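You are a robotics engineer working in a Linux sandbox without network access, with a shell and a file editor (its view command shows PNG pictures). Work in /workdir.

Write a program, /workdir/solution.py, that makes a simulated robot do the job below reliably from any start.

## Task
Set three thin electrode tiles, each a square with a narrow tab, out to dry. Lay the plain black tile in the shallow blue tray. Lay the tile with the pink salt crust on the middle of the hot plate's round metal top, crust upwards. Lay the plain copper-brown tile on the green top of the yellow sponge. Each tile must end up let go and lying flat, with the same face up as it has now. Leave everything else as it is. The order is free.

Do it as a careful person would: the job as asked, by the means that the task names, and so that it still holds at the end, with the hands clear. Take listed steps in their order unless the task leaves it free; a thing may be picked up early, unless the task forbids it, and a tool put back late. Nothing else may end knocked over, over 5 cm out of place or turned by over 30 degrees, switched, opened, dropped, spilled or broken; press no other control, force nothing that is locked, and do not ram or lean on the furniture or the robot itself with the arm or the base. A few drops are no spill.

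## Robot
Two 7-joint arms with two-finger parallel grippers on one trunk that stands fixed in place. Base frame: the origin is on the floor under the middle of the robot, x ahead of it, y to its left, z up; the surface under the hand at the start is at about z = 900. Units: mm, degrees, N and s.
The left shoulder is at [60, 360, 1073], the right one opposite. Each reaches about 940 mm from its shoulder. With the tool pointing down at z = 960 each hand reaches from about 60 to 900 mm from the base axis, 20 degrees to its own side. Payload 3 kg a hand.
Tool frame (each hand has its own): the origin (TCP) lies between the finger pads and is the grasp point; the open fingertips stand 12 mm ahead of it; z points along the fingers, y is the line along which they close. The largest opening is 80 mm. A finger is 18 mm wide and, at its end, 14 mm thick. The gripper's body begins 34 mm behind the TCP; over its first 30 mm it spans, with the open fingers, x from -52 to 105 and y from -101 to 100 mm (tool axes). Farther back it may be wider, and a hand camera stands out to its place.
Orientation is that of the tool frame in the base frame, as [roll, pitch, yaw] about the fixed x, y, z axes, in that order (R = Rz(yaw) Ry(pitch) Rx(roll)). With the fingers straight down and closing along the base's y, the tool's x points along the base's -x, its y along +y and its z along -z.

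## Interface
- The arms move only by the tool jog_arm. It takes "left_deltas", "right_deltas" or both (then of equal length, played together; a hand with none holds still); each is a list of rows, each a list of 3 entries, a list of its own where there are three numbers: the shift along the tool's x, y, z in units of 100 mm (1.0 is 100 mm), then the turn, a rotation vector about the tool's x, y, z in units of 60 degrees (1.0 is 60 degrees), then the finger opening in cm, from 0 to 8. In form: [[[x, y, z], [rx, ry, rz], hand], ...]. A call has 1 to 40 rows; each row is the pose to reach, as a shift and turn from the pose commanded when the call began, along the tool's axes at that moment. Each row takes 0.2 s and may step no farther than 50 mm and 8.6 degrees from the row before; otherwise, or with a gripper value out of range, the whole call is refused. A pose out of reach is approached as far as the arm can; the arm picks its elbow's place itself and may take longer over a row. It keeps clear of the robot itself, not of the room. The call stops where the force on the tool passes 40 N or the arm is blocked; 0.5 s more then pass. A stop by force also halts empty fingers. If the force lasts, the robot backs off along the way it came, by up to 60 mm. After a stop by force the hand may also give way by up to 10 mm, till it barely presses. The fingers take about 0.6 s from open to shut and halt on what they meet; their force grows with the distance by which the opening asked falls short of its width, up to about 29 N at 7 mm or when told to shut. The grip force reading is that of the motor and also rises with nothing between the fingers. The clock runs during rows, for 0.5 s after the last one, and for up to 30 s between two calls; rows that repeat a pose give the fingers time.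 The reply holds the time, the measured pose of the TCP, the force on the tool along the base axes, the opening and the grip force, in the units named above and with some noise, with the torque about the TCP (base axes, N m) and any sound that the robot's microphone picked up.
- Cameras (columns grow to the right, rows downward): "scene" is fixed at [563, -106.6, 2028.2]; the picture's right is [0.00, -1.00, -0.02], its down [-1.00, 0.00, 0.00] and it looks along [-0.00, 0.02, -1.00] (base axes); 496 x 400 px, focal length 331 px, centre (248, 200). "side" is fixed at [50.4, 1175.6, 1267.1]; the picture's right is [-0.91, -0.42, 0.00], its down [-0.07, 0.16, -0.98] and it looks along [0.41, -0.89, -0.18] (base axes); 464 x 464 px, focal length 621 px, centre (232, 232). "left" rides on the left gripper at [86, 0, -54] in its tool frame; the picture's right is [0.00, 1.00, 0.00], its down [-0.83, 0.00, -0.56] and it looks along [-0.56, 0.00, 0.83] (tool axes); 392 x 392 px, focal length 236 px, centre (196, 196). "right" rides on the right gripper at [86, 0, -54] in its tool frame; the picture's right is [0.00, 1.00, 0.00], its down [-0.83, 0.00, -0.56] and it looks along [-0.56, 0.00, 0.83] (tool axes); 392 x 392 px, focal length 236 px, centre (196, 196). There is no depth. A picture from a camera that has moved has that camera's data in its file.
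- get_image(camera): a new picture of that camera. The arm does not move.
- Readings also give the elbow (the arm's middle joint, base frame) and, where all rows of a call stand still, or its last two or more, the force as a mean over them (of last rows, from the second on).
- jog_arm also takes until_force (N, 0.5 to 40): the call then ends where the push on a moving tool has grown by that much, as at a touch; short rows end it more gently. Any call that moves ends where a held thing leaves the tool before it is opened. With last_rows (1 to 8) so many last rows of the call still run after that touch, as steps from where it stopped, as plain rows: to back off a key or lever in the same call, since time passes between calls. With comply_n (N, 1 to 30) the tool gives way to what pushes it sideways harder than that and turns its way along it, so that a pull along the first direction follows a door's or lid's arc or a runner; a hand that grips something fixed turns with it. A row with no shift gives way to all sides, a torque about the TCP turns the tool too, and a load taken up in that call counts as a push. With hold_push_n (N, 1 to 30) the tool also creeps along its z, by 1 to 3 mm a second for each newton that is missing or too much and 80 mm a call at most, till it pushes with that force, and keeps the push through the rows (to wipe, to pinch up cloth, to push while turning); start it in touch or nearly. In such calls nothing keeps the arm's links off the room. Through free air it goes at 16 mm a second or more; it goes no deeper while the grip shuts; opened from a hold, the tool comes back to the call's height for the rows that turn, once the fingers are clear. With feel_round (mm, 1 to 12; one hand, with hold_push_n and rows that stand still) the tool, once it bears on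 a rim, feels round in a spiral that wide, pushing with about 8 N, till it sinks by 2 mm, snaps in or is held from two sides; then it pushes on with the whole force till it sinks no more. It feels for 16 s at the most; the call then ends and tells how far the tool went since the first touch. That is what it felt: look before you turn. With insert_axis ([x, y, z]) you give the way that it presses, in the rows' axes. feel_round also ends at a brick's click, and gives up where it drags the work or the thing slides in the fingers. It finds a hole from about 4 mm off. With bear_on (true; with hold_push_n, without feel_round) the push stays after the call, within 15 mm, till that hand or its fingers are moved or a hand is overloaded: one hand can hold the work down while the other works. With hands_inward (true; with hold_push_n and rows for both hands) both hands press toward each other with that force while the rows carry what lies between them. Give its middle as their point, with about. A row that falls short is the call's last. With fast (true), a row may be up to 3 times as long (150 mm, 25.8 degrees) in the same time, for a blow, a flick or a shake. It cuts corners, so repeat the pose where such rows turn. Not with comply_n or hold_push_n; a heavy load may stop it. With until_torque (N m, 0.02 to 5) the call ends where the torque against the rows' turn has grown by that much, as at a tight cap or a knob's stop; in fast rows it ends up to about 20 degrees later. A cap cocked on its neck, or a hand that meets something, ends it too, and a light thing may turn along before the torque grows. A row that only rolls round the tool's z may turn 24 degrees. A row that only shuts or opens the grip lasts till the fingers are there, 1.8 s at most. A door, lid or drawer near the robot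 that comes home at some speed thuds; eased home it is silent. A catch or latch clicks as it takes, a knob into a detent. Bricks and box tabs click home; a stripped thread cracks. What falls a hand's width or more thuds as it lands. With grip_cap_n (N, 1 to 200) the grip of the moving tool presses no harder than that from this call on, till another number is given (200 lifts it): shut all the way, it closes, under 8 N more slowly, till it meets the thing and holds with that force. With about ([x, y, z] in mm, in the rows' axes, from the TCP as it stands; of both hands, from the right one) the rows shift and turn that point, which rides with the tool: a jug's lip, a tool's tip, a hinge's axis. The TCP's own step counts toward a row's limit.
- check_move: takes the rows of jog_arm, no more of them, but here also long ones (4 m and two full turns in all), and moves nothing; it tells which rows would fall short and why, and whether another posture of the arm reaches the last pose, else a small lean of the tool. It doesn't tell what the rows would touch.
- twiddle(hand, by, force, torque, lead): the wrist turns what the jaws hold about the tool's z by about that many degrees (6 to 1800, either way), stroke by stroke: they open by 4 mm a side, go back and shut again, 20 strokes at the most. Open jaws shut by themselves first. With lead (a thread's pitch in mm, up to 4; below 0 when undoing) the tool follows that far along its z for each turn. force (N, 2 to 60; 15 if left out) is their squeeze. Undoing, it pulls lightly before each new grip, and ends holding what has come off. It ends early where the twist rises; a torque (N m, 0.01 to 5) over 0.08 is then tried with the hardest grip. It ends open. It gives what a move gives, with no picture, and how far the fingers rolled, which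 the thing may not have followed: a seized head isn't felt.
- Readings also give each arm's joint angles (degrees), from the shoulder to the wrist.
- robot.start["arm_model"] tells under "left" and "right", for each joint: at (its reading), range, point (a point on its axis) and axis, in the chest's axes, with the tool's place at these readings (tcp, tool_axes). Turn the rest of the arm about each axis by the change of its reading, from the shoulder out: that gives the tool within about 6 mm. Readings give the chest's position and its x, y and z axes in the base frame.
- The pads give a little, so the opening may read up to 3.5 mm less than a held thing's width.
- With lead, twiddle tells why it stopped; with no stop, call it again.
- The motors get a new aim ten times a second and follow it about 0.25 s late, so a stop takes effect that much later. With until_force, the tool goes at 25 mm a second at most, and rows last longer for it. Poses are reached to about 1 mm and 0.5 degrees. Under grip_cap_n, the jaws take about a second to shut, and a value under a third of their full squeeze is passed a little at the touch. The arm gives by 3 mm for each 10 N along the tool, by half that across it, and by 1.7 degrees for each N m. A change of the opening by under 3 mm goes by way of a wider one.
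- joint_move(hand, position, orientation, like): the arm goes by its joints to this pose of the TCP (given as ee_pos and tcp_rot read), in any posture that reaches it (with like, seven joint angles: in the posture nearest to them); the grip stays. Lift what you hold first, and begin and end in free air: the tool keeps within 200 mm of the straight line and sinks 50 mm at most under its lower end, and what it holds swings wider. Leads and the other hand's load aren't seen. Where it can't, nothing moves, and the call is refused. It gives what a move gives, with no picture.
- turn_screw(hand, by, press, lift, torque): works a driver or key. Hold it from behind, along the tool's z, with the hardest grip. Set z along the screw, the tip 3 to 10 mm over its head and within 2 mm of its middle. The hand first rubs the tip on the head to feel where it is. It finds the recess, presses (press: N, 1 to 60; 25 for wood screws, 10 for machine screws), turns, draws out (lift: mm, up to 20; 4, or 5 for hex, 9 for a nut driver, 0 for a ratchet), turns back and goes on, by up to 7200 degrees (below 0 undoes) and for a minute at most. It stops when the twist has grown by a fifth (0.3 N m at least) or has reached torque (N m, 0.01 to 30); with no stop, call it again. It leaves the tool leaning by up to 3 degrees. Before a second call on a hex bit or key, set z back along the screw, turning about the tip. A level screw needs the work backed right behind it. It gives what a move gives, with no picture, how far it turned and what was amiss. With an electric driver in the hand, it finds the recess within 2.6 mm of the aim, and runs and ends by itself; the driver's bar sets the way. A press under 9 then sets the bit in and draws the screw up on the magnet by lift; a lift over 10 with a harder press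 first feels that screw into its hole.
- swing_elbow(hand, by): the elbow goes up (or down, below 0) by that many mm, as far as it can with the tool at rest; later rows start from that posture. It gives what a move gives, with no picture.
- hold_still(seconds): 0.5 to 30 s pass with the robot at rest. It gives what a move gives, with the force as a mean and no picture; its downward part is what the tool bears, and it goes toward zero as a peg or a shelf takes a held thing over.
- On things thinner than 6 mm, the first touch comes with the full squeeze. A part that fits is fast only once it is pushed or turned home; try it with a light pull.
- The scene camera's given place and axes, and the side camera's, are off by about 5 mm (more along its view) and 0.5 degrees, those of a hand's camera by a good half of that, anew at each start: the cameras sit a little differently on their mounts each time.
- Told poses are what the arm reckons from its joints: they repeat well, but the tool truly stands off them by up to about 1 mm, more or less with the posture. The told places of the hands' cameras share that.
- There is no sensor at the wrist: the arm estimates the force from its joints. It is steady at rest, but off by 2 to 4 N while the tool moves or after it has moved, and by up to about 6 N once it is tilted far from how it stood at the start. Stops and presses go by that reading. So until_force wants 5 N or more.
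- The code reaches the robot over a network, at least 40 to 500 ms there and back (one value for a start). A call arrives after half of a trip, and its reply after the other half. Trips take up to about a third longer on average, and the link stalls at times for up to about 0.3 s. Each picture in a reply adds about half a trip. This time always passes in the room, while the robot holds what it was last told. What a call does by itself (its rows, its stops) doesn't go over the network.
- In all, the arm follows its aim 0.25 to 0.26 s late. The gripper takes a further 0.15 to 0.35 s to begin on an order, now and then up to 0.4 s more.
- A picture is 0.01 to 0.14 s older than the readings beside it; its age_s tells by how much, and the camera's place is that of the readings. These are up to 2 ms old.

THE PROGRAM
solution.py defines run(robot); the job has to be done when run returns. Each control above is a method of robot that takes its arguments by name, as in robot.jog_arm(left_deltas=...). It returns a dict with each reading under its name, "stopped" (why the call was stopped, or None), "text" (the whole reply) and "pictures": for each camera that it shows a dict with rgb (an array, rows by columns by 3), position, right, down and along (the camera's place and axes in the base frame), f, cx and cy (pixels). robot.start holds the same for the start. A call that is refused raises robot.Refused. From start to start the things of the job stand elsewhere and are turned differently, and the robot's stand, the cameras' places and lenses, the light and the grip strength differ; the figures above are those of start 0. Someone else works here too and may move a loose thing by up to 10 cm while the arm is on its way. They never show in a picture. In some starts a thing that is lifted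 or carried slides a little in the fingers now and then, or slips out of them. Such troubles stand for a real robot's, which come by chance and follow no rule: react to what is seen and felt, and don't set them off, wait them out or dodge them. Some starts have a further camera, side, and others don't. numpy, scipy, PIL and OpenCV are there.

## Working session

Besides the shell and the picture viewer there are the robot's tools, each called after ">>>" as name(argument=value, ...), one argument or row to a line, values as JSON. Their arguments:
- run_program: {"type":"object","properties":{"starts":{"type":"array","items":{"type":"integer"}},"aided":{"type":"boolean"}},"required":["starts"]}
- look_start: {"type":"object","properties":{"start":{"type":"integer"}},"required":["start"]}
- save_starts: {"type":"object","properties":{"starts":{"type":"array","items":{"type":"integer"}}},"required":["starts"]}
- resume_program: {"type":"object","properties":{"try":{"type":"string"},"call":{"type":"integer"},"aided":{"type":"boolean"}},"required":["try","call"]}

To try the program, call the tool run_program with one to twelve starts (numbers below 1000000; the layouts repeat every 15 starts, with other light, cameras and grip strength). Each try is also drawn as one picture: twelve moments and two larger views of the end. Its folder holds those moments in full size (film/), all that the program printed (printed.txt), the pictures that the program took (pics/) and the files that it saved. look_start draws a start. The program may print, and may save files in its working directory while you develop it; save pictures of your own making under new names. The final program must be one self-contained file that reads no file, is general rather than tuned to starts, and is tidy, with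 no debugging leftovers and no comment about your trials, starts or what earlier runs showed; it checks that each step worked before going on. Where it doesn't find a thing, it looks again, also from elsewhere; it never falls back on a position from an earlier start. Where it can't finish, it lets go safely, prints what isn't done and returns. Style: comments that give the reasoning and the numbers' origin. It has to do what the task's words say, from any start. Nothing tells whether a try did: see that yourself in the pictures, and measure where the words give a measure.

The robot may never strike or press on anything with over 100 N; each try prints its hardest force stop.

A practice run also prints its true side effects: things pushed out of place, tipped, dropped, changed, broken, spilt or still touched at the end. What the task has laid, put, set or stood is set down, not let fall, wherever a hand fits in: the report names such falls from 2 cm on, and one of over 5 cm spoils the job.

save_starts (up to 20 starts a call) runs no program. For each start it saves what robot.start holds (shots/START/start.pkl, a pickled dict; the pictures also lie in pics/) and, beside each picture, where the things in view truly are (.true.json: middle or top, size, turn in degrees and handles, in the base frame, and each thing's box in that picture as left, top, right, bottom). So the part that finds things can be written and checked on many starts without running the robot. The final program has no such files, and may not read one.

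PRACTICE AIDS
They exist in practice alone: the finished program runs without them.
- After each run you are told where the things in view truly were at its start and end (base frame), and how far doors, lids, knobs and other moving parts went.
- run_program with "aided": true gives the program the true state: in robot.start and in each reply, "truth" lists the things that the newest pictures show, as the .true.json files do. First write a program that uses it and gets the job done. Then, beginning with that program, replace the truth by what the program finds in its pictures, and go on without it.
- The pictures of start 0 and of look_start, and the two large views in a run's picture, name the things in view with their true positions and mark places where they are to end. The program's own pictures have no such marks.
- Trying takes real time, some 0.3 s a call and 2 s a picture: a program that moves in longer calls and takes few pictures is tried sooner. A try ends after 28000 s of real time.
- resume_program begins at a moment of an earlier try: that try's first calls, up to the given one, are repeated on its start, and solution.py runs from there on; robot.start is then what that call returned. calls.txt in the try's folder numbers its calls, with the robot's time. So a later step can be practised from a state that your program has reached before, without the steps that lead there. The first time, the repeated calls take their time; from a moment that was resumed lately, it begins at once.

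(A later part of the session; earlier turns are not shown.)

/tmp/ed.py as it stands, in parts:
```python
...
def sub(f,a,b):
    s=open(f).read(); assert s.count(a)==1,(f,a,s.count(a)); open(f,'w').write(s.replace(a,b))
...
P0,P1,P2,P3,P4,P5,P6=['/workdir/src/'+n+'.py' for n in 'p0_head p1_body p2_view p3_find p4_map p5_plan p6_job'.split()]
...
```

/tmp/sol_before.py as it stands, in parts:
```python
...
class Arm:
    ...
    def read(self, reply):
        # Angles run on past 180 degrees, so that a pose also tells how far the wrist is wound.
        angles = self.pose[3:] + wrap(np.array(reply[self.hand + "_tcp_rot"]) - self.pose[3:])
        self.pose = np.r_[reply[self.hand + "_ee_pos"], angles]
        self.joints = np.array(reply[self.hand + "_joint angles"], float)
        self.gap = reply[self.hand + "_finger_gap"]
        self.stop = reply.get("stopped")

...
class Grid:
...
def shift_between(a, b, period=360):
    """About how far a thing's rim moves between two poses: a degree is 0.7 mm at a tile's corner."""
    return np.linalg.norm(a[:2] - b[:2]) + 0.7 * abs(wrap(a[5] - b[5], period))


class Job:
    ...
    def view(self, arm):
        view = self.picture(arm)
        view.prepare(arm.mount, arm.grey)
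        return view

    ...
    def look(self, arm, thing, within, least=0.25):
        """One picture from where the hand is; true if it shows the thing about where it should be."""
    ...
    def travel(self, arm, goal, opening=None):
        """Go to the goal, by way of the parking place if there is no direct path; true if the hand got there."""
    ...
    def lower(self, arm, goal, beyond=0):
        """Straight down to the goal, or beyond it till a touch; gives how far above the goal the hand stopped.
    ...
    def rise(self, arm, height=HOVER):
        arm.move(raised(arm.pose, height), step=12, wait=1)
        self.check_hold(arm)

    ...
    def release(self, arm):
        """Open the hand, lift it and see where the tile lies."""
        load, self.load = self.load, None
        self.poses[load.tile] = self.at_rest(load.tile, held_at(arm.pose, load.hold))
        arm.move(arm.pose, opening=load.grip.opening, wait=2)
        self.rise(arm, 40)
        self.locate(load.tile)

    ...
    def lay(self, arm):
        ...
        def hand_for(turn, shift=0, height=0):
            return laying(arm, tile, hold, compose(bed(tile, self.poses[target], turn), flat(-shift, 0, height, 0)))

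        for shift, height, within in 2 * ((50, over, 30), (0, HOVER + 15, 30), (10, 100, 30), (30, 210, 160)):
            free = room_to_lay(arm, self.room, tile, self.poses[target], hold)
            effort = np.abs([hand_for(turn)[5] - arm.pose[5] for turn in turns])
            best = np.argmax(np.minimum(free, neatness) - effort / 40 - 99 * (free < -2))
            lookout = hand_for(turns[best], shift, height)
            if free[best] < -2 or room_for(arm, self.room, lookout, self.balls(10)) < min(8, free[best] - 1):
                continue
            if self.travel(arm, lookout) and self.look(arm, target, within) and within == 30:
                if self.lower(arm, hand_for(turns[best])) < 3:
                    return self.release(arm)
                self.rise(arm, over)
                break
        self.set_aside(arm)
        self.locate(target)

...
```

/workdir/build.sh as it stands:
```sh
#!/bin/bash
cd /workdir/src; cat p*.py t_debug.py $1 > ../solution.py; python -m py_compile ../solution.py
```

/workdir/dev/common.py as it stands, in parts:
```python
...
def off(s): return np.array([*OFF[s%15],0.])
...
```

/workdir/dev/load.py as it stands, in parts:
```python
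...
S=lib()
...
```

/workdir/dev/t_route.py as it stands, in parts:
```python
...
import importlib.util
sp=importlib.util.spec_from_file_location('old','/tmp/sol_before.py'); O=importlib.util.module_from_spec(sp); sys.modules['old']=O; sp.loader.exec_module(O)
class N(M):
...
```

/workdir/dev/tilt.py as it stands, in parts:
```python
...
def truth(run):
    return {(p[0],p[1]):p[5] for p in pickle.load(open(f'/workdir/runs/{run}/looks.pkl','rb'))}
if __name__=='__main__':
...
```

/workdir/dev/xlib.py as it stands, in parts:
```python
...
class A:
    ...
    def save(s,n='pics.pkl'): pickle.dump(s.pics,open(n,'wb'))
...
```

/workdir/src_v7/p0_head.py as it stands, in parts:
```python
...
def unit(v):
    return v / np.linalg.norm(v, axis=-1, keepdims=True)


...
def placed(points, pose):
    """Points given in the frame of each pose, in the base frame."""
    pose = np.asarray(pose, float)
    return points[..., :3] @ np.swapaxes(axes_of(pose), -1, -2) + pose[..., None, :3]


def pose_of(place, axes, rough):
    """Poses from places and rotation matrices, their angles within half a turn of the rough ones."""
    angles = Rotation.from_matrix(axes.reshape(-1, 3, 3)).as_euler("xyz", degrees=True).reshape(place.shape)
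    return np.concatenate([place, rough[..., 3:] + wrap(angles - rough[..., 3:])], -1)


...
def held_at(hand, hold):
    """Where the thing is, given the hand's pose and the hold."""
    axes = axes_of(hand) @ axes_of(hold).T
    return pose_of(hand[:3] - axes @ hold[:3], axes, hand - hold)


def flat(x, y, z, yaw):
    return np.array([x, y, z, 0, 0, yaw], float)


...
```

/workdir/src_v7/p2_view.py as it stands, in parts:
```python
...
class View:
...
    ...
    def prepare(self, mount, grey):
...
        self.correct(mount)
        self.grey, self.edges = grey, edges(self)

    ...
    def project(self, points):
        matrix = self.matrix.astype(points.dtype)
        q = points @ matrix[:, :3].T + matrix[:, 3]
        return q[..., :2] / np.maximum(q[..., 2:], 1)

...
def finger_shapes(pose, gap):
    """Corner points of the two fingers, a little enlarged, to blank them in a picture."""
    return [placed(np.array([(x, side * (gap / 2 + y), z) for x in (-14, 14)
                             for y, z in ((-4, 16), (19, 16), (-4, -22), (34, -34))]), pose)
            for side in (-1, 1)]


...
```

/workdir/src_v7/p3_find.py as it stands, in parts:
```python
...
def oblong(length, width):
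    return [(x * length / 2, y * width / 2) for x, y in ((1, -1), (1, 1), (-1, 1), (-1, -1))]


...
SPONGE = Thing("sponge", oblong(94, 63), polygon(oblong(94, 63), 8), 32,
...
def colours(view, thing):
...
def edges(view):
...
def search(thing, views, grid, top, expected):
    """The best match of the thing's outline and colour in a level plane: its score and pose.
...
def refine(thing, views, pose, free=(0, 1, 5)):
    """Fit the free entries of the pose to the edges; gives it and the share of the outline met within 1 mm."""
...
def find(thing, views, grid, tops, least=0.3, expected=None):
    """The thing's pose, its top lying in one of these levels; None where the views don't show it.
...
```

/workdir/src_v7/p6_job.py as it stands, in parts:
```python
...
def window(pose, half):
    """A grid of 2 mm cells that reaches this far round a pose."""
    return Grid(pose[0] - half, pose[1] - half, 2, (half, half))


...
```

```bash
cd /workdir; cat runs/032_*/printed.txt; ls runs/032_start76/pics | wc -l; ls runs/032_start76/film | head -20; grep -n "get_image" runs/032_start76/calls.txt | sed -n '48,75p' | cut -c1-80; sed -n 1,3p runs/032_start76/calls.txt | cut -c1-200
```

```text
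264
00_0s.png
01_29s.png
02_73s.png
03_100s.png
04_158s.png
05_237s.png
06_339s.png
07_434s.png
08_543s.png
09_708s.png
10_982s.png
11_1147s.png
107:107 171.9 s get_image
110:110 174.3 s get_image
113:113 179.6 s get_image
122:122 232.4 s get_image
126:126 239.5 s get_image
128:128 242.6 s get_image
130:130 245.5 s get_image
132:132 248.5 s get_image
134:134 250.4 s get_image
141:141 274.5 s get_image
151:151 293.6 s get_image
159:159 305.5 s get_image
162:162 312.7 s get_image
166:166 325.4 s get_image
173:173 359.2 s get_image
178:178 367.0 s get_image
180:180 368.9 s get_image
183:183 382.6 s get_image
188:188 390.0 s get_image
190:190 391.9 s get_image
193:193 409.4 s get_image
198:198 417.2 s get_image
200:200 420.0 s get_image
202:202 421.9 s get_image
205:205 437.5 s get_image
210:210 444.9 s get_image
212:212 447.2 s get_image
214:214 449.2 s get_image
1 3.5 s jog_arm
2 5.8 s jog_arm
3 5.8 s get_image
```

View /workdir/runs/032_start76/film.png

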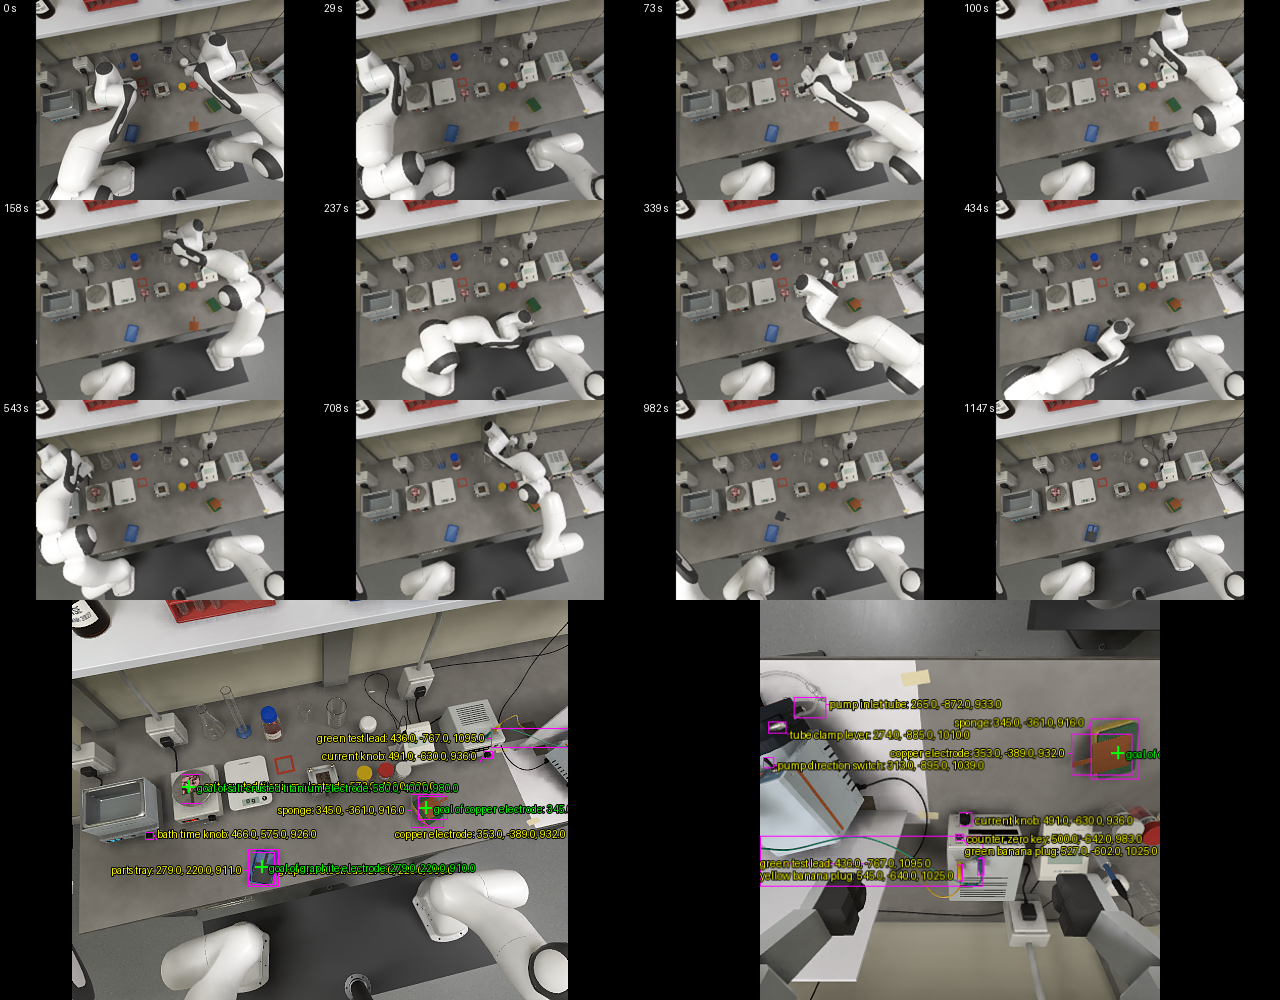

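```bash
cd /workdir; ls runs/032_start76/pics | grep png | sed -n '55,64p'; sed -n '140,166p' runs/032_start76/calls.txt | tr '\n' ';'; python - <<'E'
from PIL import Image
import glob
F=sorted(glob.glob('/workdir/runs/032_start76/pics/*.png'))[56:62]
W=Image.new('RGB',(392*3,392*2))
for i,f in enumerate(F): W.paste(Image.open(f).convert('RGB').resize((392,392)),(392*(i%3),392*(i//3)))
W.save('/tmp/a.png'); print([f[-16:] for f in F])
E
sed -n '/^def find(/,/^def find_askew/p' src/p3_find.py; sed -n 44,104p src/p3_find.py
```

```text
143_left.png
148_left.png
150_left.png
152_left.png
154_left.png
157_left.png
165_right.png
176_right.png
185_right.png
188_right.png
140 274.4 s jog_arm;141 274.5 s get_image;142 276.1 s jog_arm;143 277.1 s jog_arm;144 278.1 s jog_arm;145 280.8 s jog_arm;146 284.4 s jog_arm;147 285.6 s jog_arm;148 286.8 s jog_arm;149 288.1 s check_move;150 293.5 s jog_arm;151 293.6 s get_image;152 295.1 s jog_arm;153 298.4 s jog_arm;154 300.0 s jog_arm;155 301.6 s jog_arm;156 303.5 s jog_arm;157 303.6 s check_move;158 305.4 s jog_arm;159 305.5 s get_image;160 305.8 s check_move;161 312.6 s jog_arm;162 312.7 s get_image;163 313.1 s check_move;164 319.3 s jog_arm;165 325.3 s jog_arm;166 325.4 s get_image;['ics/150_left.png', 'ics/152_left.png', 'ics/154_left.png', 'ics/157_left.png', 'cs/165_right.png', 'cs/176_right.png']
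def find(thing, views, grid, tops, least=0.3, expected=None):
    """The thing's pose, its top lying in one of these levels; None where the views don't show it.

    A thing in plain sight scores 0.5 or more, and nearly all of its outline is met; clutter seldom gets half of
    both.
    """
    if not views:
        return None
    score, pose = max((search(thing, views, grid, top, expected) for top in tops), key=lambda match: match[0])
    if score < least:
        return None
    pose, share = refine(thing, views, pose)
    return pose if share > 0.5 else None


def likeness(tile, views, blur):
    """A function that tells how well a tile at any poses agrees with the views: about 1 for a true pose.

    It asks for edges along the outline, the tile's colour inside and none of it 8 mm outside.
    """
    layers = [cv2.GaussianBlur(evidence(view, tile), (0, 0), blur) for view in views]
    rim, outwards = np.pad(tile.outline[::2].reshape(-1, 2, 2), ((0, 0), (0, 0), (0, 1))).swapaxes(0, 1)
    face = [*product((-22, 0, 22), (-22, 0, 22), [0]), (45, 0, 0), (60, 0, 0)]
    probes = np.r_[rim, face, (rim + 8 * outwards)[::3]]

    def score(poses):
        points, total = np.float32(placed(probes, poses)), 0
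        along = np.float32(placed(np.cross(outwards, [0, 0, 1]), poses) - poses[:, None, :3])
        for view, layer in zip(views, layers):
            values = sample(layer, view.project(points))
            normal = np.cross(points[:, :len(rim)] - np.float32(view.position), along)
            angle = 2 * np.arctan2(normal[..., 1], normal[..., 0])
            values[:, :len(rim), 2] = values[:, :len(rim), 0] * np.cos(angle) + values[:, :len(rim), 1] * np.sin(angle)
            total = total + values[..., 2:]
        means = total[..., 0] / (total[..., 1] + 0.15 * len(views) ** 0.5)
        lines, tint, halo = (part.mean(1) for part in np.split(means, [len(rim), len(rim) + len(face)], 1))
        sunk = np.maximum(0, BENCH - 1 - points[:, :len(rim), 2].min(1))
        return np.minimum(1, tint / 0.6) * (lines + 0.3 * (tint - halo) + 0.1) - sunk / 100

    return score


def find_askew(tile, views, low, high, level):
RING = np.array([(np.cos(a), np.sin(a)) for a in np.radians(np.arange(0, 360, 6))])
# The sizes are measured on the things. The colour bounds are wide ones round what each shows under different lights;
# it is the outline that tells a thing from others of its colour. Bare copper also mirrors the lamps, and then is
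# bright and warm or burnt out. Tray and sponge are traced by hue alone, which their shadows don't have; the sponge's
# green layer is 6 mm thick.
BLACK = electrode("black tile", 3, lambda r, b, v: (v < -0.3) & (np.abs(r) < 0.16) & (np.abs(b) < 0.2))
SALT = electrode("salt tile", 1, lambda r, b, v: (r > 0.1) & (r < 0.5) & (b > -0.09) & (b < 0.2))
COPPER = electrode("copper tile", 1, lambda r, b, v: ((r > 0.25) & (b < -0.2) & (b > -0.9))
                   | ((v > 0.15) & (r - b > 0.2)) | (v > 9))
TRAY = Thing("blue tray", oblong(110, 75), polygon(oblong(109.4, 74.4), 11), 21,
             lambda r, b, v: (r < -0.1) & (b > 0.18), 180, hollow=17, taper=2, hue=[(-1, 0, 1)])
SPONGE = Thing("sponge", oblong(94, 63), polygon(oblong(94, 63), 8), 32,
               lambda r, b, v: (r < -0.25) & (b < -0.12), 180, flank=6, hue=[(1, -1, 0)])
PLATE = round_thing("hot plate", 65, 80, lambda r, b, v: (np.abs(r) < 0.15) & (np.abs(b) < 0.2), flank=0)
TARGETS = {COPPER: SPONGE, SALT: PLATE, BLACK: TRAY}
TILES = tuple(TARGETS)


def colours(view, thing):
    """Where the view shows the thing's colour.

    r and b are the logarithms of red and of blue over green, and v that of the brightness, or 10 where the picture
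    is burnt out. All are taken against the bench's grey, which takes out the light and the camera's colour cast.
    """
    smooth = cv2.GaussianBlur(view.rgb.astype(np.float32), (0, 0), 1.5)
    red, green, blue = np.moveaxis(np.log((smooth + 4) / (view.grey + 4)), -1, 0)
    value = np.where(smooth[..., :2].min(-1) > 240, 10, (red + green + blue) / 3)
    return thing.colour(red - green, blue - green, value)


def edges(view):
    """Per pixel: which way an edge there would run if it were level (two layers), and how upright it is.

    Directions are kept as doubled angles, so that dark on light and light on dark agree, and are scaled by the local
    contrast, so that a faint edge counts like a strong one. Layers of different views can then simply be added.
    """
    # Views from nearer than the survey's 250 mm are blurred to about the same size of detail.
    zoom = np.clip(250 / (view.position[2] - BENCH), 1, 3.5)
    # The root evens out the grain, which grows with the brightness.
    image = cv2.GaussianBlur(np.sqrt(view.rgb.astype(np.float32) + 8), (0, 0), 0.7 * zoom)
    image = image @ np.float32([[1, 1, 1], [1, -1, 0], [0.5, 0.5, -1]]).T
    slope = cv2.Sobel(image, -1, 1, 0) + 1j * cv2.Sobel(image, -1, 0, 1)
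    doubled = ndimage.gaussian_filter((slope ** 2).sum(-1), 0.8 * zoom)
    power = ndimage.gaussian_filter((np.abs(slope) ** 2).sum(-1), 0.8 * zoom)
    doubled /= power + 2 * np.median(power)
    rows, columns = np.indices(power.shape)
    across = np.exp(0.5j * np.angle(doubled))
    lines = np.stack([across.real, across.imag, -across.real * columns - across.imag * rows], -1)
    normal = lines @ view.matrix[:, :2] @ [1, 1j]
    level = np.abs(doubled) * np.exp(2j * np.angle(normal))
    x, y, w = view.matrix[:, 2]
    upright = -(doubled * np.exp(-2j * np.angle(x - columns * w + 1j * (y - rows * w)))).real
    return np.float32(np.stack([level.real, level.imag, upright], -1) * view.clear[..., None])


def evidence(view, thing):
    """Per pixel: the level edges (two layers), whether it has the thing's colour, and whether it is clear."""
    return np.float32(np.dstack([view.edges[..., :2], colours(view, thing) * view.clear, view.clear]))


def search(thing, views, grid, top, expected):
```

View /tmp/a.png

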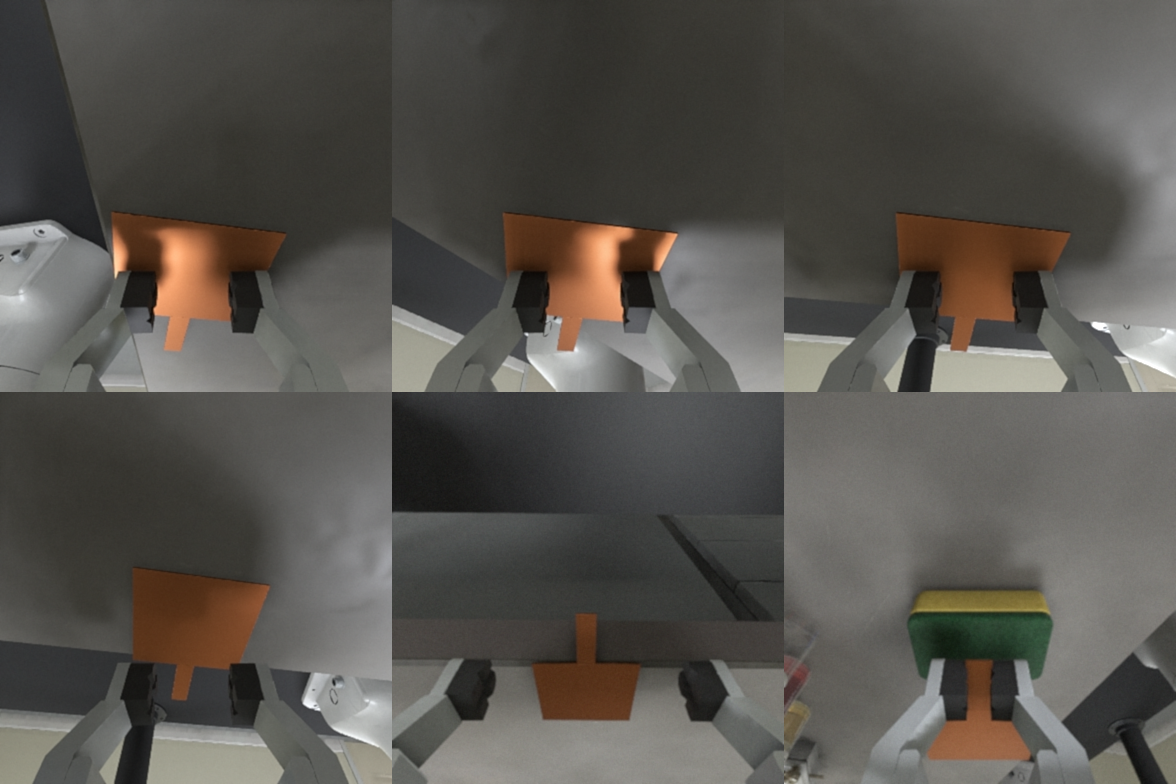

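```bash
cd /workdir; sed -n '/^def search(/,/^def find(/p' src/p3_find.py; sed -n '/^class View/,/^def calibrate/p' src/p2_view.py | head -75; cat runs/032_start76/pics/176_right.json; ls runs/032_start76/pics | grep png | sed -n '63,66p'
```

```text
def search(thing, views, grid, top, expected):
    """The best match of the thing's outline and colour in a level plane: its score and pose.

    All views are laid into the plane of the thing's top. Edges at that height then fall together and others don't.
    """
    total = np.zeros((*grid.shape, 4), np.float32)
    for view in views:
        total += view.onto(evidence(view, thing), grid, top)
    # The addition to the count plays down places that few views show.
    mean = total[..., :3] / (total[..., 3:] + 0.15 * len(views) ** 0.5)
    # A 48 mm patch fits inside each thing; 60 % of it in the right colour is enough, as the crust is patchy.
    tint = np.minimum(1, cv2.blur(mean[..., 2], (round(48 / grid.cell),) * 2) / 0.6)
    lines = cv2.GaussianBlur(mean[..., :2], (0, 0), 0.6)
    # No outline reaches farther than 72 mm from its origin.
    half = int(72 / grid.cell)

    def mean_along(image, points, weights):
        kernel = np.zeros((2 * half + 1,) * 2, np.float32)
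        cells = np.round([points.real / grid.cell, points.imag / grid.cell]).astype(int) + half
        np.add.at(kernel, tuple(cells), weights)
        return cv2.filter2D(image, -1, kernel / len(points), borderType=cv2.BORDER_CONSTANT)

    best = 0, None
    # Steps of 4 degrees leave the tab's end 2.4 mm off at most, which refine takes up.
    for yaw in range(0, thing.period, 4):
        points, normals = (thing.outline[:, ::2] + 1j * thing.outline[:, 1::2]).T * np.exp(1j * np.radians(yaw))
        score = tint * (mean_along(lines[..., 0], points, (normals ** 2).real)
                        + mean_along(lines[..., 1], points, (normals ** 2).imag))
        # In a single view that the fingers partly cover, a match near the expected pose is given the edge.
        if expected is not None and abs(wrap(yaw - expected[5], thing.period)) < 12:
            apart = ((grid.places() - expected[:2]) ** 2).sum(-1)
            score *= 1 + 0.45 * np.exp(-apart / 30 ** 2) + 0.15 * np.exp(-apart / 10 ** 2)
        if score.max() > best[0]:
            i, j = np.unravel_index(score.argmax(), score.shape)
            best = score.max(), flat(grid.x + i * grid.cell, grid.y + j * grid.cell, top, yaw)
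    return best


def trace(thing, view, pose, reach):
    """Edges within reach of the outline: its points and normals there, their rays, and how many points show."""
    points, normals = thing.outline[:, :2], thing.outline[:, 2:]
    offsets = np.arange(-reach - 2, reach + 2.1, 0.25)
    eye = (view.position - pose[:3]) @ axes_of(pose)
    # On the sides that face the camera, the outer edge is the foot and not the top.
    foot = ((eye[:2] - points) * normals).sum(1) / eye[2] > thing.taper / thing.height
    marks = np.c_[points - thing.taper * foot[:, None] * normals, -min(thing.height, thing.flank) * foot]
    probes = marks[:, None] + offsets[:, None] * np.pad(normals, ((0, 0), (0, 1)))[:, None]
    pixels = view.project(placed(probes, pose))
    profile = np.log(sample(view.rgb.astype(np.float32), pixels) + 12) @ np.transpose(thing.hue)
    pixel_size = np.linalg.norm(eye) / view.lens[0, 0]
    slope = np.linalg.norm(ndimage.gaussian_filter1d(profile, max(2, 2.5 * pixel_size), 1, 1), axis=-1)
    peak = (slope * np.exp(-(offsets / (1.3 * reach)) ** 2)).argmax(1)
    index = np.arange(len(points))
    seen = sample(view.clear, pixels).min(1) > 0
    # An edge is a change of at least 2.5 % a mm, or a pixel where that is larger: more than the grain makes.
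    good = seen & (np.abs(offsets[peak]) < reach) & (slope[index, peak] * 4 * max(1, pixel_size) > 0.025)
    return marks[good], normals[good], view.rays(pixels[index, peak][good]), seen.sum()


def refine(thing, views, pose, free=(0, 1, 5)):
    """Fit the free entries of the pose to the edges; gives it and the share of the outline met within 1 mm."""
    pose, free = pose.copy(), list(free)

    def misses(values, traces):
        pose[free] = values
        axes, gaps = axes_of(pose), []
        for view, (marks, normals, rays, _) in zip(views, traces):
            eye, rays = (view.position - pose[:3]) @ axes, rays @ axes
            hits = eye[:2] + rays[:, :2] * ((marks[:, 2] - eye[2]) / rays[:, 2])[:, None]
            gaps.append(((hits - marks[:, :2]) * normals).sum(1))
        return np.concatenate(gaps)

    # The reach narrows as the fit closes in. The search may settle on the sponge's yellow foot, but its green has
    # only one edge, so that is looked for from farther off.
    for reach in (12, 5, 3, 2) if thing is SPONGE else (5, 3, 2):
        traces = [trace(thing, view, pose, reach) for view in views]
        if sum(len(t[0]) for t in traces) < 12:
            return pose, 0
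        fit = least_squares(misses, pose[free], args=(traces,), loss="cauchy", f_scale=reach / 5)
        gaps = misses(fit.x, traces)
    return pose, np.sum(np.abs(gaps) < 1) / sum(t[3] for t in traces)


def find(thing, views, grid, tops, least=0.3, expected=None):
class View:
    """A hand camera's picture with its place. The clear pixels are those not covered by the hidden shapes."""

    def __init__(self, picture, hidden=()):
        self.rgb = picture["rgb"]
        # The given centre counts from the picture's corner, OpenCV from the middle of the first pixel.
        self.lens = np.array([[picture["f"], 0, picture["cx"] - 0.5],
                              [0, picture["f"], picture["cy"] - 0.5], [0, 0, 1]])
        axes = np.array([picture[k] for k in ("right", "down", "along")], float)
        self.told = np.array(picture["position"], float), Rotation.from_matrix(axes).as_matrix()
        self.correct(np.zeros(6))
        self.grey = self.edges = None
        self.clear = np.zeros(self.rgb.shape[:2], np.uint8)
        self.clear[2:-2, 2:-2] = 1
        for points in hidden:
            cv2.fillConvexPoly(self.clear, cv2.convexHull(self.project(points).round().astype(np.int32)), 0)

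    def prepare(self, mount, grey):
        """Make the view ready for finding things, given its camera's mounting error and the bench's colour."""
        self.correct(mount)
        self.grey, self.edges = grey, edges(self)

    def correct(self, mount):
        """Shift and turn the camera off its told place, along and about its own axes."""
        position, axes = self.told
        self.position = position + mount[:3] @ axes
        self.axes = Rotation.from_rotvec(mount[3:], degrees=True).as_matrix() @ axes
        self.matrix = self.lens @ np.c_[self.axes, -self.axes @ self.position]

    def project(self, points):
        matrix = self.matrix.astype(points.dtype)
        q = points @ matrix[:, :3].T + matrix[:, 3]
        return q[..., :2] / np.maximum(q[..., 2:], 1)

    def rays(self, pixels):
        return unit(np.c_[pixels, np.ones(len(pixels))] @ np.linalg.inv(self.matrix[:, :3]).T)

    def onto(self, image, grid, z):
        """An image of this view laid onto a grid (rows along x) in the level plane at z."""
        plane = [[0, grid.cell, grid.x], [grid.cell, 0, grid.y], [0, 0, z], [0, 0, 1]]
        return cv2.warpPerspective(image, self.matrix @ plane, grid.shape[::-1],
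                                   flags=cv2.INTER_LINEAR | cv2.WARP_INVERSE_MAP)


@dataclass
class Grid:
    """Square cells in a level plane; x and y are the place of the first."""
    x: float
    y: float
    cell: float
    shape: tuple

    def index(self, points):
        return (points[..., :2] - [self.x, self.y]) / self.cell

    def places(self):
        return np.moveaxis(np.indices(self.shape), 0, -1) * self.cell + [self.x, self.y]


def sample(image, pixels):
    """Bilinear look-up at any array of pixels; zero outside the image."""
    listed = pixels.reshape(-1, 2).astype(np.float32)
    # remap takes no side longer than 32767, so the list is folded into rows.
    padded = np.r_[listed, np.zeros((-len(listed) % 4096, 2), np.float32)].reshape(-1, 4096, 2)
    values = cv2.remap(image, padded, None, cv2.INTER_LINEAR)
    return values.reshape(-1, *image.shape[2:])[:len(listed)].reshape(pixels.shape[:-1] + image.shape[2:])


def finger_shapes(pose, gap):
    """Corner points of the two fingers, a little enlarged, to blank them in a picture."""
    return [placed(np.array([(x, side * (gap / 2 + y), z) for x in (-14, 14)
                             for y, z in ((-4, 16), (19, 16), (-4, -22), (34, -34))]), pose)
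            for side in (-1, 1)]


{"position": [386.1, -486.5, 1043.7], "right": [-0.9518, -0.307, -0.0005], "down": [-0.2534, 0.7849, 0.5654], "along": [-0.1732, 0.5382, -0.8248], "f": 235.9, "cx": 196.0, "cy": 196.0, "age_s": 0.091}185_right.png
188_right.png
193_right.png
202_left.png
```

```bash
cd /workdir; ./build.sh; cat > dev/t_sp.py <<'E'
from plib import *
import json,glob
from PIL import Image
def view_of(f,gap,load,grey=None):
    d=json.load(open(f[:-3]+'json')); d['rgb']=np.array(Image.open(f).convert('RGB'))
    C=np.array([[0,1,0],[-.83,0,-.56],[-.56,0,.83]]); C=S.unit(C); A=np.array([d[k] for k in ('right','down','along')])
    R=A.T@C; hand=S.pose_of(np.array(d['position'])-R@S.CAMERA,R,np.array([0,0,0,180,0,0.]))
    hid=S.finger_shapes(hand,gap)
    if load: hid.append(S.placed(np.pad(S.oblong(70,70),((0,0),(0,1))),S.held_at(hand,np.array([56,0,5,180,0,0.]))))
    v=S.View(d,hid); v.prepare(np.zeros(6),np.median(v.rgb[v.clear>0],0) if grey is None else grey); return v,hand
if __name__=='__main__':
  for run,name,c in (('032_start76','176_right',(345,-361)),):
    v,hand=view_of(f'/workdir/runs/{run}/pics/{name}.png',8.7,True); print(hand)
    for dx in (0,3,-3):
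        exp=S.flat(c[0],c[1]+dx,932,hand[5]+90); g=S.window(exp,130)
        sc,p=S.search(S.SPONGE,[v],g,932,exp); print(sc,p,S.refine(S.SPONGE,[v],p))
E
cd dev; python t_sp.py; python - <<'E'
from PIL import Image
W=Image.new('RGB',(392*3,392))
for i,f in enumerate(('176','185','188')): W.paste(Image.open(f'/workdir/runs/032_start76/pics/{f}_right.png').convert('RGB'),(392*i,0))
W.save('/tmp/a.png')
E
```

```text
[ 360. -404.  990.  180.    0.  -72.]
0.3390392 [ 351. -381.  932.    0.    0.   16.] (array([ 351., -379.,  932.,    0.,    0.,   18.]), np.float64(0.7083333333333334))
0.332674 [ 351. -380.  932.    0.    0.   16.] (array([ 351., -379.,  932.,    0.,    0.,   18.]), np.float64(0.7083333333333334))
0.35392582 [ 351. -380.  932.    0.    0.   16.] (array([ 351., -379.,  932.,    0.,    0.,   18.]), np.float64(0.7083333333333334))
```

View /tmp/a.png

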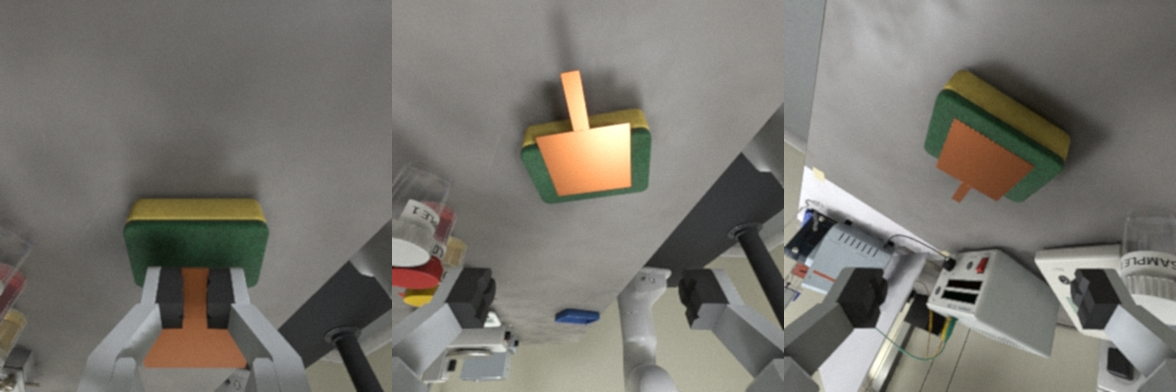

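```bash
cd /workdir; cp solution.py /tmp/sol_before.py; sed -n 14,43p src/p3_find.py; cat > /tmp/e8.py <<'E'
exec(open('/tmp/ed.py').read())
sub(P3,'''    return np.float32(np.dstack([view.edges[..., :2], colours(view, thing) * view.clear, view.clear]))''',
'''    colour, lines = colours(view, thing) * view.clear, view.edges[..., :2]
    # The sponge's yellow foot has the same outline as its top, so only edges within 3 pixels of the green count.
    if thing is SPONGE:
        lines = lines * cv2.dilate(colour, np.ones((7, 7)))[..., None]
    return np.float32(np.dstack([lines, colour, view.clear]))''')
sub(P3,'''    slope = np.linalg.norm(ndimage.gaussian_filter1d(profile, max(2, 2.5 * pixel_size), 1, 1), axis=-1)
''','''    slope = ndimage.gaussian_filter1d(profile, max(2, 2.5 * pixel_size), 1, 1)
    # A single hue must fade outwards; otherwise any change of colour will do.
    slope = -slope[..., 0] if len(thing.hue) == 1 else np.linalg.norm(slope, axis=-1)
''')
sub(P3,'hue=[(1, -1, 0)]','hue=[(-1, 1, 0)]')
sub(P3,'''    # The reach narrows as the fit closes in. The search may settle on the sponge's yellow foot, but its green has
    # only one edge, so that is looked for from farther off.
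''','''    # The reach narrows as the fit closes in. The sponge's green flank can lead the search astray, but the green has
    # only one edge, so that may be looked for from farther off.
''')
sub(P6,'''            if self.travel(arm, lookout) and self.look(arm, target, within) and within == 30:
                if self.lower(arm, hand_for(turns[best])) < 3:
                    return self.release(arm)
                self.rise(arm, over)
                break
''','''            before = self.poses[target]
            if not (self.travel(arm, lookout) and self.look(arm, target, within) and within == 30):
                continue
            # Two sightings must agree; each is good to about 3 mm.
            if shift_between(before, self.poses[target], target.period) < 8:
                if self.lower(arm, hand_for(turns[best])) < 3:
                    return self.release(arm)
                self.rise(arm, over)
                break
''')
E
python /tmp/e8.py; ./build.sh; cd dev; python t_sp.py; cat > t_looks.py <<'E'
from plib import *
import glob,importlib.util,os
sp=importlib.util.spec_from_file_location('old','/tmp/sol_before.py'); O=importlib.util.module_from_spec(sp); sys.modules['old']=O; sp.loader.exec_module(O)
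name=sys.argv[1]; res=[]
for f in sorted(glob.glob('/workdir/runs/0[123]*/looks.pkl')):
    try: L=pickle.load(open(f,'rb'))
    except Exception: continue
    for n,nm,vs,(gx,gy,gc,gs,tops,a),r,truth in L:
        if nm!=name or not truth: continue
        V=[]
        try:
          for rgb,m,clear,pos,lens,grey in vs:
            v=S.View.__new__(S.View); v.rgb,v.matrix,v.clear,v.position,v.lens,v.grey=rgb,m,clear,pos,lens,grey; v.edges=S.edges(v); V.append(v)
        except ValueError: continue
        out=[]
        for M_ in (O,S):
            th=M_.SPONGE if name=='sponge' else M_.TRAY
            p=M_.find(th,V,S.Grid(gx,gy,gc,gs),tops,*a); out.append(np.nan if p is None else np.linalg.norm(p[:2]-truth['centre'][:2]))
        res.append(out)
        if not max(out)<3.5 or np.isnan(out).any(): print(f[14:-10],n,len(V),'old %.1f new %.1f'%tuple(out),flush=True)
res=np.array(res); print(name,len(res),'median',np.round(np.nanmedian(res,0),2).tolist(),'none',np.isnan(res).sum(0),'>3.5',(res>3.5).sum(0))
E
(timeout 560 python t_looks.py sponge > /tmp/o1 2>&1 &  timeout 560 python t_looks.py 'blue tray' > /tmp/o2 2>&1; wait); tail -25 /tmp/o1; tail -25 /tmp/o2
```

```text
def oblong(length, width):
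    return [(x * length / 2, y * width / 2) for x, y in ((1, -1), (1, 1), (-1, 1), (-1, -1))]


@dataclass(eq=False)
class Thing:
    """A thing that is known by its shape and colour."""
    name: str
    corners: list          # of its top
    outline: np.ndarray    # points and outward normals along the plain parts of its top's edge
    height: float
    colour: callable       # a test of r, b and v, as colours() defines them
    period: int = 360      # the turn after which it looks the same
    hollow: float = 0      # how far the fingers go below its top
    taper: float = 0       # how much narrower it is at the foot
    flank: float = 999     # how far down its sides its colour goes
    hue: tuple = ((1, 0, 0), (0, 1, 0), (0, 0, 1))    # the mixes of R, G and B in which its edge stands out


def electrode(name, thickness, colour):
    """A tile: a 62 mm square with a tab 10 mm wide and 37 mm long."""
    corners = [(31, -31), (31, -5), (68, -5), (68, 5), (31, 5), (31, 31), (-31, 31), (-31, -31)]
    return Thing(name, corners, polygon(corners, 3), thickness, colour)


def round_thing(name, radius, height, colour=None, **more):
    return Thing(name, radius * RING, np.c_[radius * RING, RING], height, colour, 1, **more)


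[ 360. -404.  990.  180.    0.  -72.]
0.23999643 [ 347. -365.  932.    0.    0.   16.] (array([ 346., -361.,  932.,    0.,    0.,   18.]), np.float64(1.0))
0.23546179 [ 347. -366.  932.    0.    0.   20.] (array([ 346., -361.,  932.,    0.,    0.,   18.]), np.float64(1.0))
0.24984893 [ 347. -366.  932.    0.    0.   20.] (array([ 346., -361.,  932.,    0.,    0.,   18.]), np.float64(1.0))
Traceback (most recent call last):
  File "/workdir/dev/t_looks.py", line 8, in <module>
    for n,nm,vs,(gx,gy,gc,gs,tops,a),r,truth in L:
        ^^^^^^^^^^^^^^^^^^^^^^^^^^^^^^^^^^^^
ValueError: not enough values to unpack (expected 6, got 5)
Traceback (most recent call last):
  File "/workdir/dev/t_looks.py", line 8, in <module>
    for n,nm,vs,(gx,gy,gc,gs,tops,a),r,truth in L:
        ^^^^^^^^^^^^^^^^^^^^^^^^^^^^^^^^^^^^
ValueError: not enough values to unpack (expected 6, got 5)
```

```bash
cd /workdir/dev; python - <<'E'
s=open('t_looks.py').read()
s=s.replace("    for n,nm,vs,","    if not L or len(L[0])!=6: continue\n    for n,nm,vs,")
s=s.replace("p=M_.find(th,V,S.Grid(gx,gy,gc,gs),tops,*a);","g=S.Grid(gx,gy,gc,gs); sc.append(max(M_.search(th,V,g,t,a[1] if len(a)>1 else None)[0] for t in tops)); p=M_.find(th,V,g,tops,0.05,*a[1:]);").replace("out=[]","out=[]; sc=[]")
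s=s.replace("if not max(out)<3.5 or np.isnan(out).any(): print(f[14:-10],n,len(V),'old %.1f new %.1f'%tuple(out),flush=True)","if not max(out)<3.5 or np.isnan(out).any() or sc[1]<0.3: print(f[14:-10],n,len(V),'old %.1f new %.1f'%tuple(out),'score %.2f %.2f'%tuple(sc),a[:1],flush=True)")
open('t_looks.py','w').write(s)
E
(timeout 560 python t_looks.py sponge > /tmp/o1 2>&1 &  timeout 560 python t_looks.py 'blue tray' > /tmp/o2 2>&1; wait); tail -32 /tmp/o1; tail -22 /tmp/o2
```

```text
Traceback (most recent call last):
  File "/workdir/dev/t_looks.py", line 19, in <module>
    g=S.Grid(gx,gy,gc,gs); sc.append(max(M_.search(th,V,g,t,a[1] if len(a)>1 else None)[0] for t in tops)); p=M_.find(th,V,g,tops,0.05,*a[1:]); out.append(np.nan if p is None else np.linalg.norm(p[:2]-truth['centre'][:2]))
                                     ~~~^^^^^^^^^^^^^^^^^^^^^^^^^^^^^^^^^^^^^^^^^^^^^^^^^^^^^^^^^^^^^^^^^
  File "/workdir/dev/t_looks.py", line 19, in <genexpr>
    g=S.Grid(gx,gy,gc,gs); sc.append(max(M_.search(th,V,g,t,a[1] if len(a)>1 else None)[0] for t in tops)); p=M_.find(th,V,g,tops,0.05,*a[1:]); out.append(np.nan if p is None else np.linalg.norm(p[:2]-truth['centre'][:2]))
                                         ~~~~~~~~~^^^^^^^^^^^^^^^^^^^^^^^^^^^^^^^^^^^^^
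  File "/tmp/sol_before.py", line 2053, in search
    r = _search(*a); _S['score'] = max(_S['score'], r[0]); return r
                                       ~~^^^^^^^^^
KeyError: 'score'
Traceback (most recent call last):
  File "/workdir/dev/t_looks.py", line 19, in <module>
    g=S.Grid(gx,gy,gc,gs); sc.append(max(M_.search(th,V,g,t,a[1] if len(a)>1 else None)[0] for t in tops)); p=M_.find(th,V,g,tops,0.05,*a[1:]); out.append(np.nan if p is None else np.linalg.norm(p[:2]-truth['centre'][:2]))
                                     ~~~^^^^^^^^^^^^^^^^^^^^^^^^^^^^^^^^^^^^^^^^^^^^^^^^^^^^^^^^^^^^^^^^^
  File "/workdir/dev/t_looks.py", line 19, in <genexpr>
    g=S.Grid(gx,gy,gc,gs); sc.append(max(M_.search(th,V,g,t,a[1] if len(a)>1 else None)[0] for t in tops)); p=M_.find(th,V,g,tops,0.05,*a[1:]); out.append(np.nan if p is None else np.linalg.norm(p[:2]-truth['centre'][:2]))
                                         ~~~~~~~~~^^^^^^^^^^^^^^^^^^^^^^^^^^^^^^^^^^^^^
  File "/tmp/sol_before.py", line 2053, in search
    r = _search(*a); _S['score'] = max(_S['score'], r[0]); return r
                                       ~~^^^^^^^^^
KeyError: 'score'
```

```bash
cd /workdir/dev; cat ../src_v7/p*.py > /tmp/sol_before.py; head -12 load.py; (timeout 560 python t_looks.py sponge > /tmp/o1 2>&1 &  timeout 560 python t_looks.py 'blue tray' > /tmp/o2 2>&1; wait); tail -32 /tmp/o1 | cut -c1-200; tail -22 /tmp/o2 | cut -c1-200
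```

```text
import sys,pickle,glob,time,numpy as np,cv2
sys.path.insert(0,'/workdir/dev')
from common import off,things,save
import types
def lib(*parts):
    m=types.ModuleType('S'); sys.modules['S']=m
    fs=sorted(glob.glob('/workdir/src/p*.py'))
    for f in fs: exec(compile(open(f).read(),f,'exec'),m.__dict__)
    return m
S=lib()
def survey(s,cal=True):
    f=sorted(glob.glob(f'/workdir/runs/*_start{s}/survey.pkl'))[-1]
018_start18 57 1 old 1.3 new 1.3 score 0.42 0.25 (0.2,)
018_start6 66 1 old nan new 1.7 score 0.46 0.39 (0.2,)
018_start6 67 1 old nan new nan score 0.04 0.01 (0.2,)
018_start6 81 1 old nan new 50.1 score 0.48 0.38 (0.2,)
018_start6 82 1 old nan new nan score 0.04 0.00 (0.2,)
020_start31 69 1 old 1.7 new 22.4 score 0.37 0.24 (0.2,)
020_start34 57 1 old 1.0 new 1.0 score 0.43 0.28 (0.2,)
020_start44 82 1 old 1.6 new 1.6 score 0.39 0.24 (0.2,)
024_start12 57 1 old nan new nan score 0.00 0.00 (0.25,)
024_start12 58 1 old nan new nan score 0.11 0.04 (0.25,)
024_start3 56 1 old nan new nan score 0.06 0.03 (0.25,)
024_start3 58 1 old 14.9 new 0.7 score 0.44 0.31 (0.25,)
026_start2 77 1 old nan new nan score 0.33 0.19 (0.25,)
026_start2 78 1 old 12.1 new 1.9 score 0.83 0.62 (0.25,)
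026_start4 76 1 old 10.0 new 1.1 score 0.50 0.28 (0.25,)
029_start13 58 1 old 0.5 new 0.5 score 0.36 0.26 (0.25,)
029_start3 57 1 old 0.9 new 0.9 score 0.30 0.20 (0.25,)
sponge 72 median [1.1, 1.08] none [8 6] >3.5 [3 2]
018_start6 57 1 old 1.6 new 1.6 score 0.22 0.22 (0.05,)
018_start6 58 1 old 0.9 new 0.9 score 0.22 0.22 (0.05,)
018_start6 101 1 old 1.0 new 1.0 score 0.24 0.24 (0.05,)
018_start6 102 1 old 0.5 new 0.5 score 0.23 0.23 (0.05,)
020_start34 82 1 old 3.1 new 3.1 score 0.28 0.28 (0.05,)
020_start34 83 1 old 3.4 new 3.4 score 0.28 0.28 (0.05,)
020_start44 88 1 old 1.4 new 1.4 score 0.22 0.22 (0.05,)
020_start44 89 1 old 1.7 new 1.7 score 0.22 0.22 (0.05,)
020_start44 141 1 old 1.1 new 1.1 score 0.24 0.24 (0.05,)
020_start44 142 1 old 1.6 new 1.6 score 0.22 0.22 (0.05,)
024_start12 99 1 old 24.0 new 24.0 score 0.29 0.29 (0.25,)
024_start3 87 1 old 22.0 new nan score 0.21 0.21 (0.25,)
024_start3 88 1 old nan new nan score 0.34 0.34 (0.25,)
024_start8 96 1 old nan new nan score 0.03 0.03 (0.25,)
024_start8 97 1 old 3.6 new 3.6 score 0.45 0.45 (0.25,)
027_start74 64 1 old 4.5 new 1.1 score 0.41 0.41 (0.1,)
029_start13 247 1 old 15.1 new 15.4 score 0.35 0.35 (0.25,)
029_start3 138 1 old nan new nan score 0.28 0.28 (0.25,)
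029_start6 165 1 old nan new nan score 0.28 0.28 (0.25,)
031_start10 213 1 old nan new nan score 0.34 0.34 (0.25,)
031_start2 127 1 old 3.7 new 3.7 score 0.89 0.89 (0.25,)
blue tray 230 median [1.39, 1.39] none [6 7] >3.5 [7 5]
```

```bash
cd /workdir/dev; cat > t_show.py <<'E'
from plib import *
from PIL import Image
tiles=[]
for run,k in (('018_start6',81),('020_start31',69),('029_start3',57),('024_start12',99),('029_start13',247),('029_start3',138)):
    for n,nm,vs,(gx,gy,gc,gs,tops,a),r,truth in pickle.load(open(f'/workdir/runs/{run}/looks.pkl','rb')):
        if n!=k or nm not in ('sponge','blue tray'): continue
        v=S.View.__new__(S.View); v.rgb,v.matrix,v.clear,v.position,v.lens,v.grey=vs[0]; v.edges=S.edges(v); th=S.SPONGE if nm=='sponge' else S.TRAY
        g=S.Grid(gx,gy,gc,gs); e=a[1] if len(a)>1 else None; sc,p0=S.search(th,[v],g,tops[0],e); p,sh=S.refine(th,[v],p0); print(run,k,'exp',e,'search',p0,'%.2f'%sc,p,'%.2f'%sh,truth['centre'],truth.get('yaw'))
        im=(v.rgb*(0.6+0.4*v.clear[...,None])).astype(np.uint8).copy()
        for q,c in ((p0,(255,0,0)),(p,(255,255,0))): cv2.polylines(im,[v.project(S.placed(np.pad(np.array(th.corners),((0,0),(0,1))),q)).astype(np.int32)],True,c,1)
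        tiles.append(im); break
Image.fromarray(np.vstack([np.hstack(tiles[:3]),np.hstack(tiles[3:])])).save('/tmp/a.png')
E
python t_show.py
```

```text
018_start6 81 exp None search [ 345. -386.  932.    0.    0.   20.] 0.38 [ 394. -370.  932.    0.    0.   19.] 0.52 [347.0, -387.0, 916.0] None
020_start31 69 exp None search [ 323. -352.  932.    0.    0.  108.] 0.24 [ 324. -353.  932.    0.    0.  108.] 0.59 [345.0, -361.0, 916.0] None
029_start3 57 exp [ 479. -435.  932.    0.    0.   56.] search [ 475. -435.  932.    0.    0.   56.] 0.20 [ 479. -434.  932.    0.    0.   56.] 0.97 [479.0, -435.0, 916.0] None
024_start12 99 exp [501. 184. 921.   0.   0. 109.] search [529. 250. 921.   0.   0.  20.] 0.29 [528. 248. 921.   0.   0.  19.] 0.89 [506.0, 258.0, 911.0] 108.0
029_start13 247 exp [495.  53. 921.   0.   0.  13.] search [479.  49. 921.   0.   0.  12.] 0.35 [479.  49. 921.   0.   0.  13.] 0.55 [494.0, 53.0, 911.0] -167.0
029_start3 138 exp [432. 187. 921.   0.   0.  11.] search [476. 199. 921.   0.   0.  20.] 0.28 [513. 204. 921.   0.   0.  13.] 0.00 [433.0, 187.0, 911.0] 11.0
```

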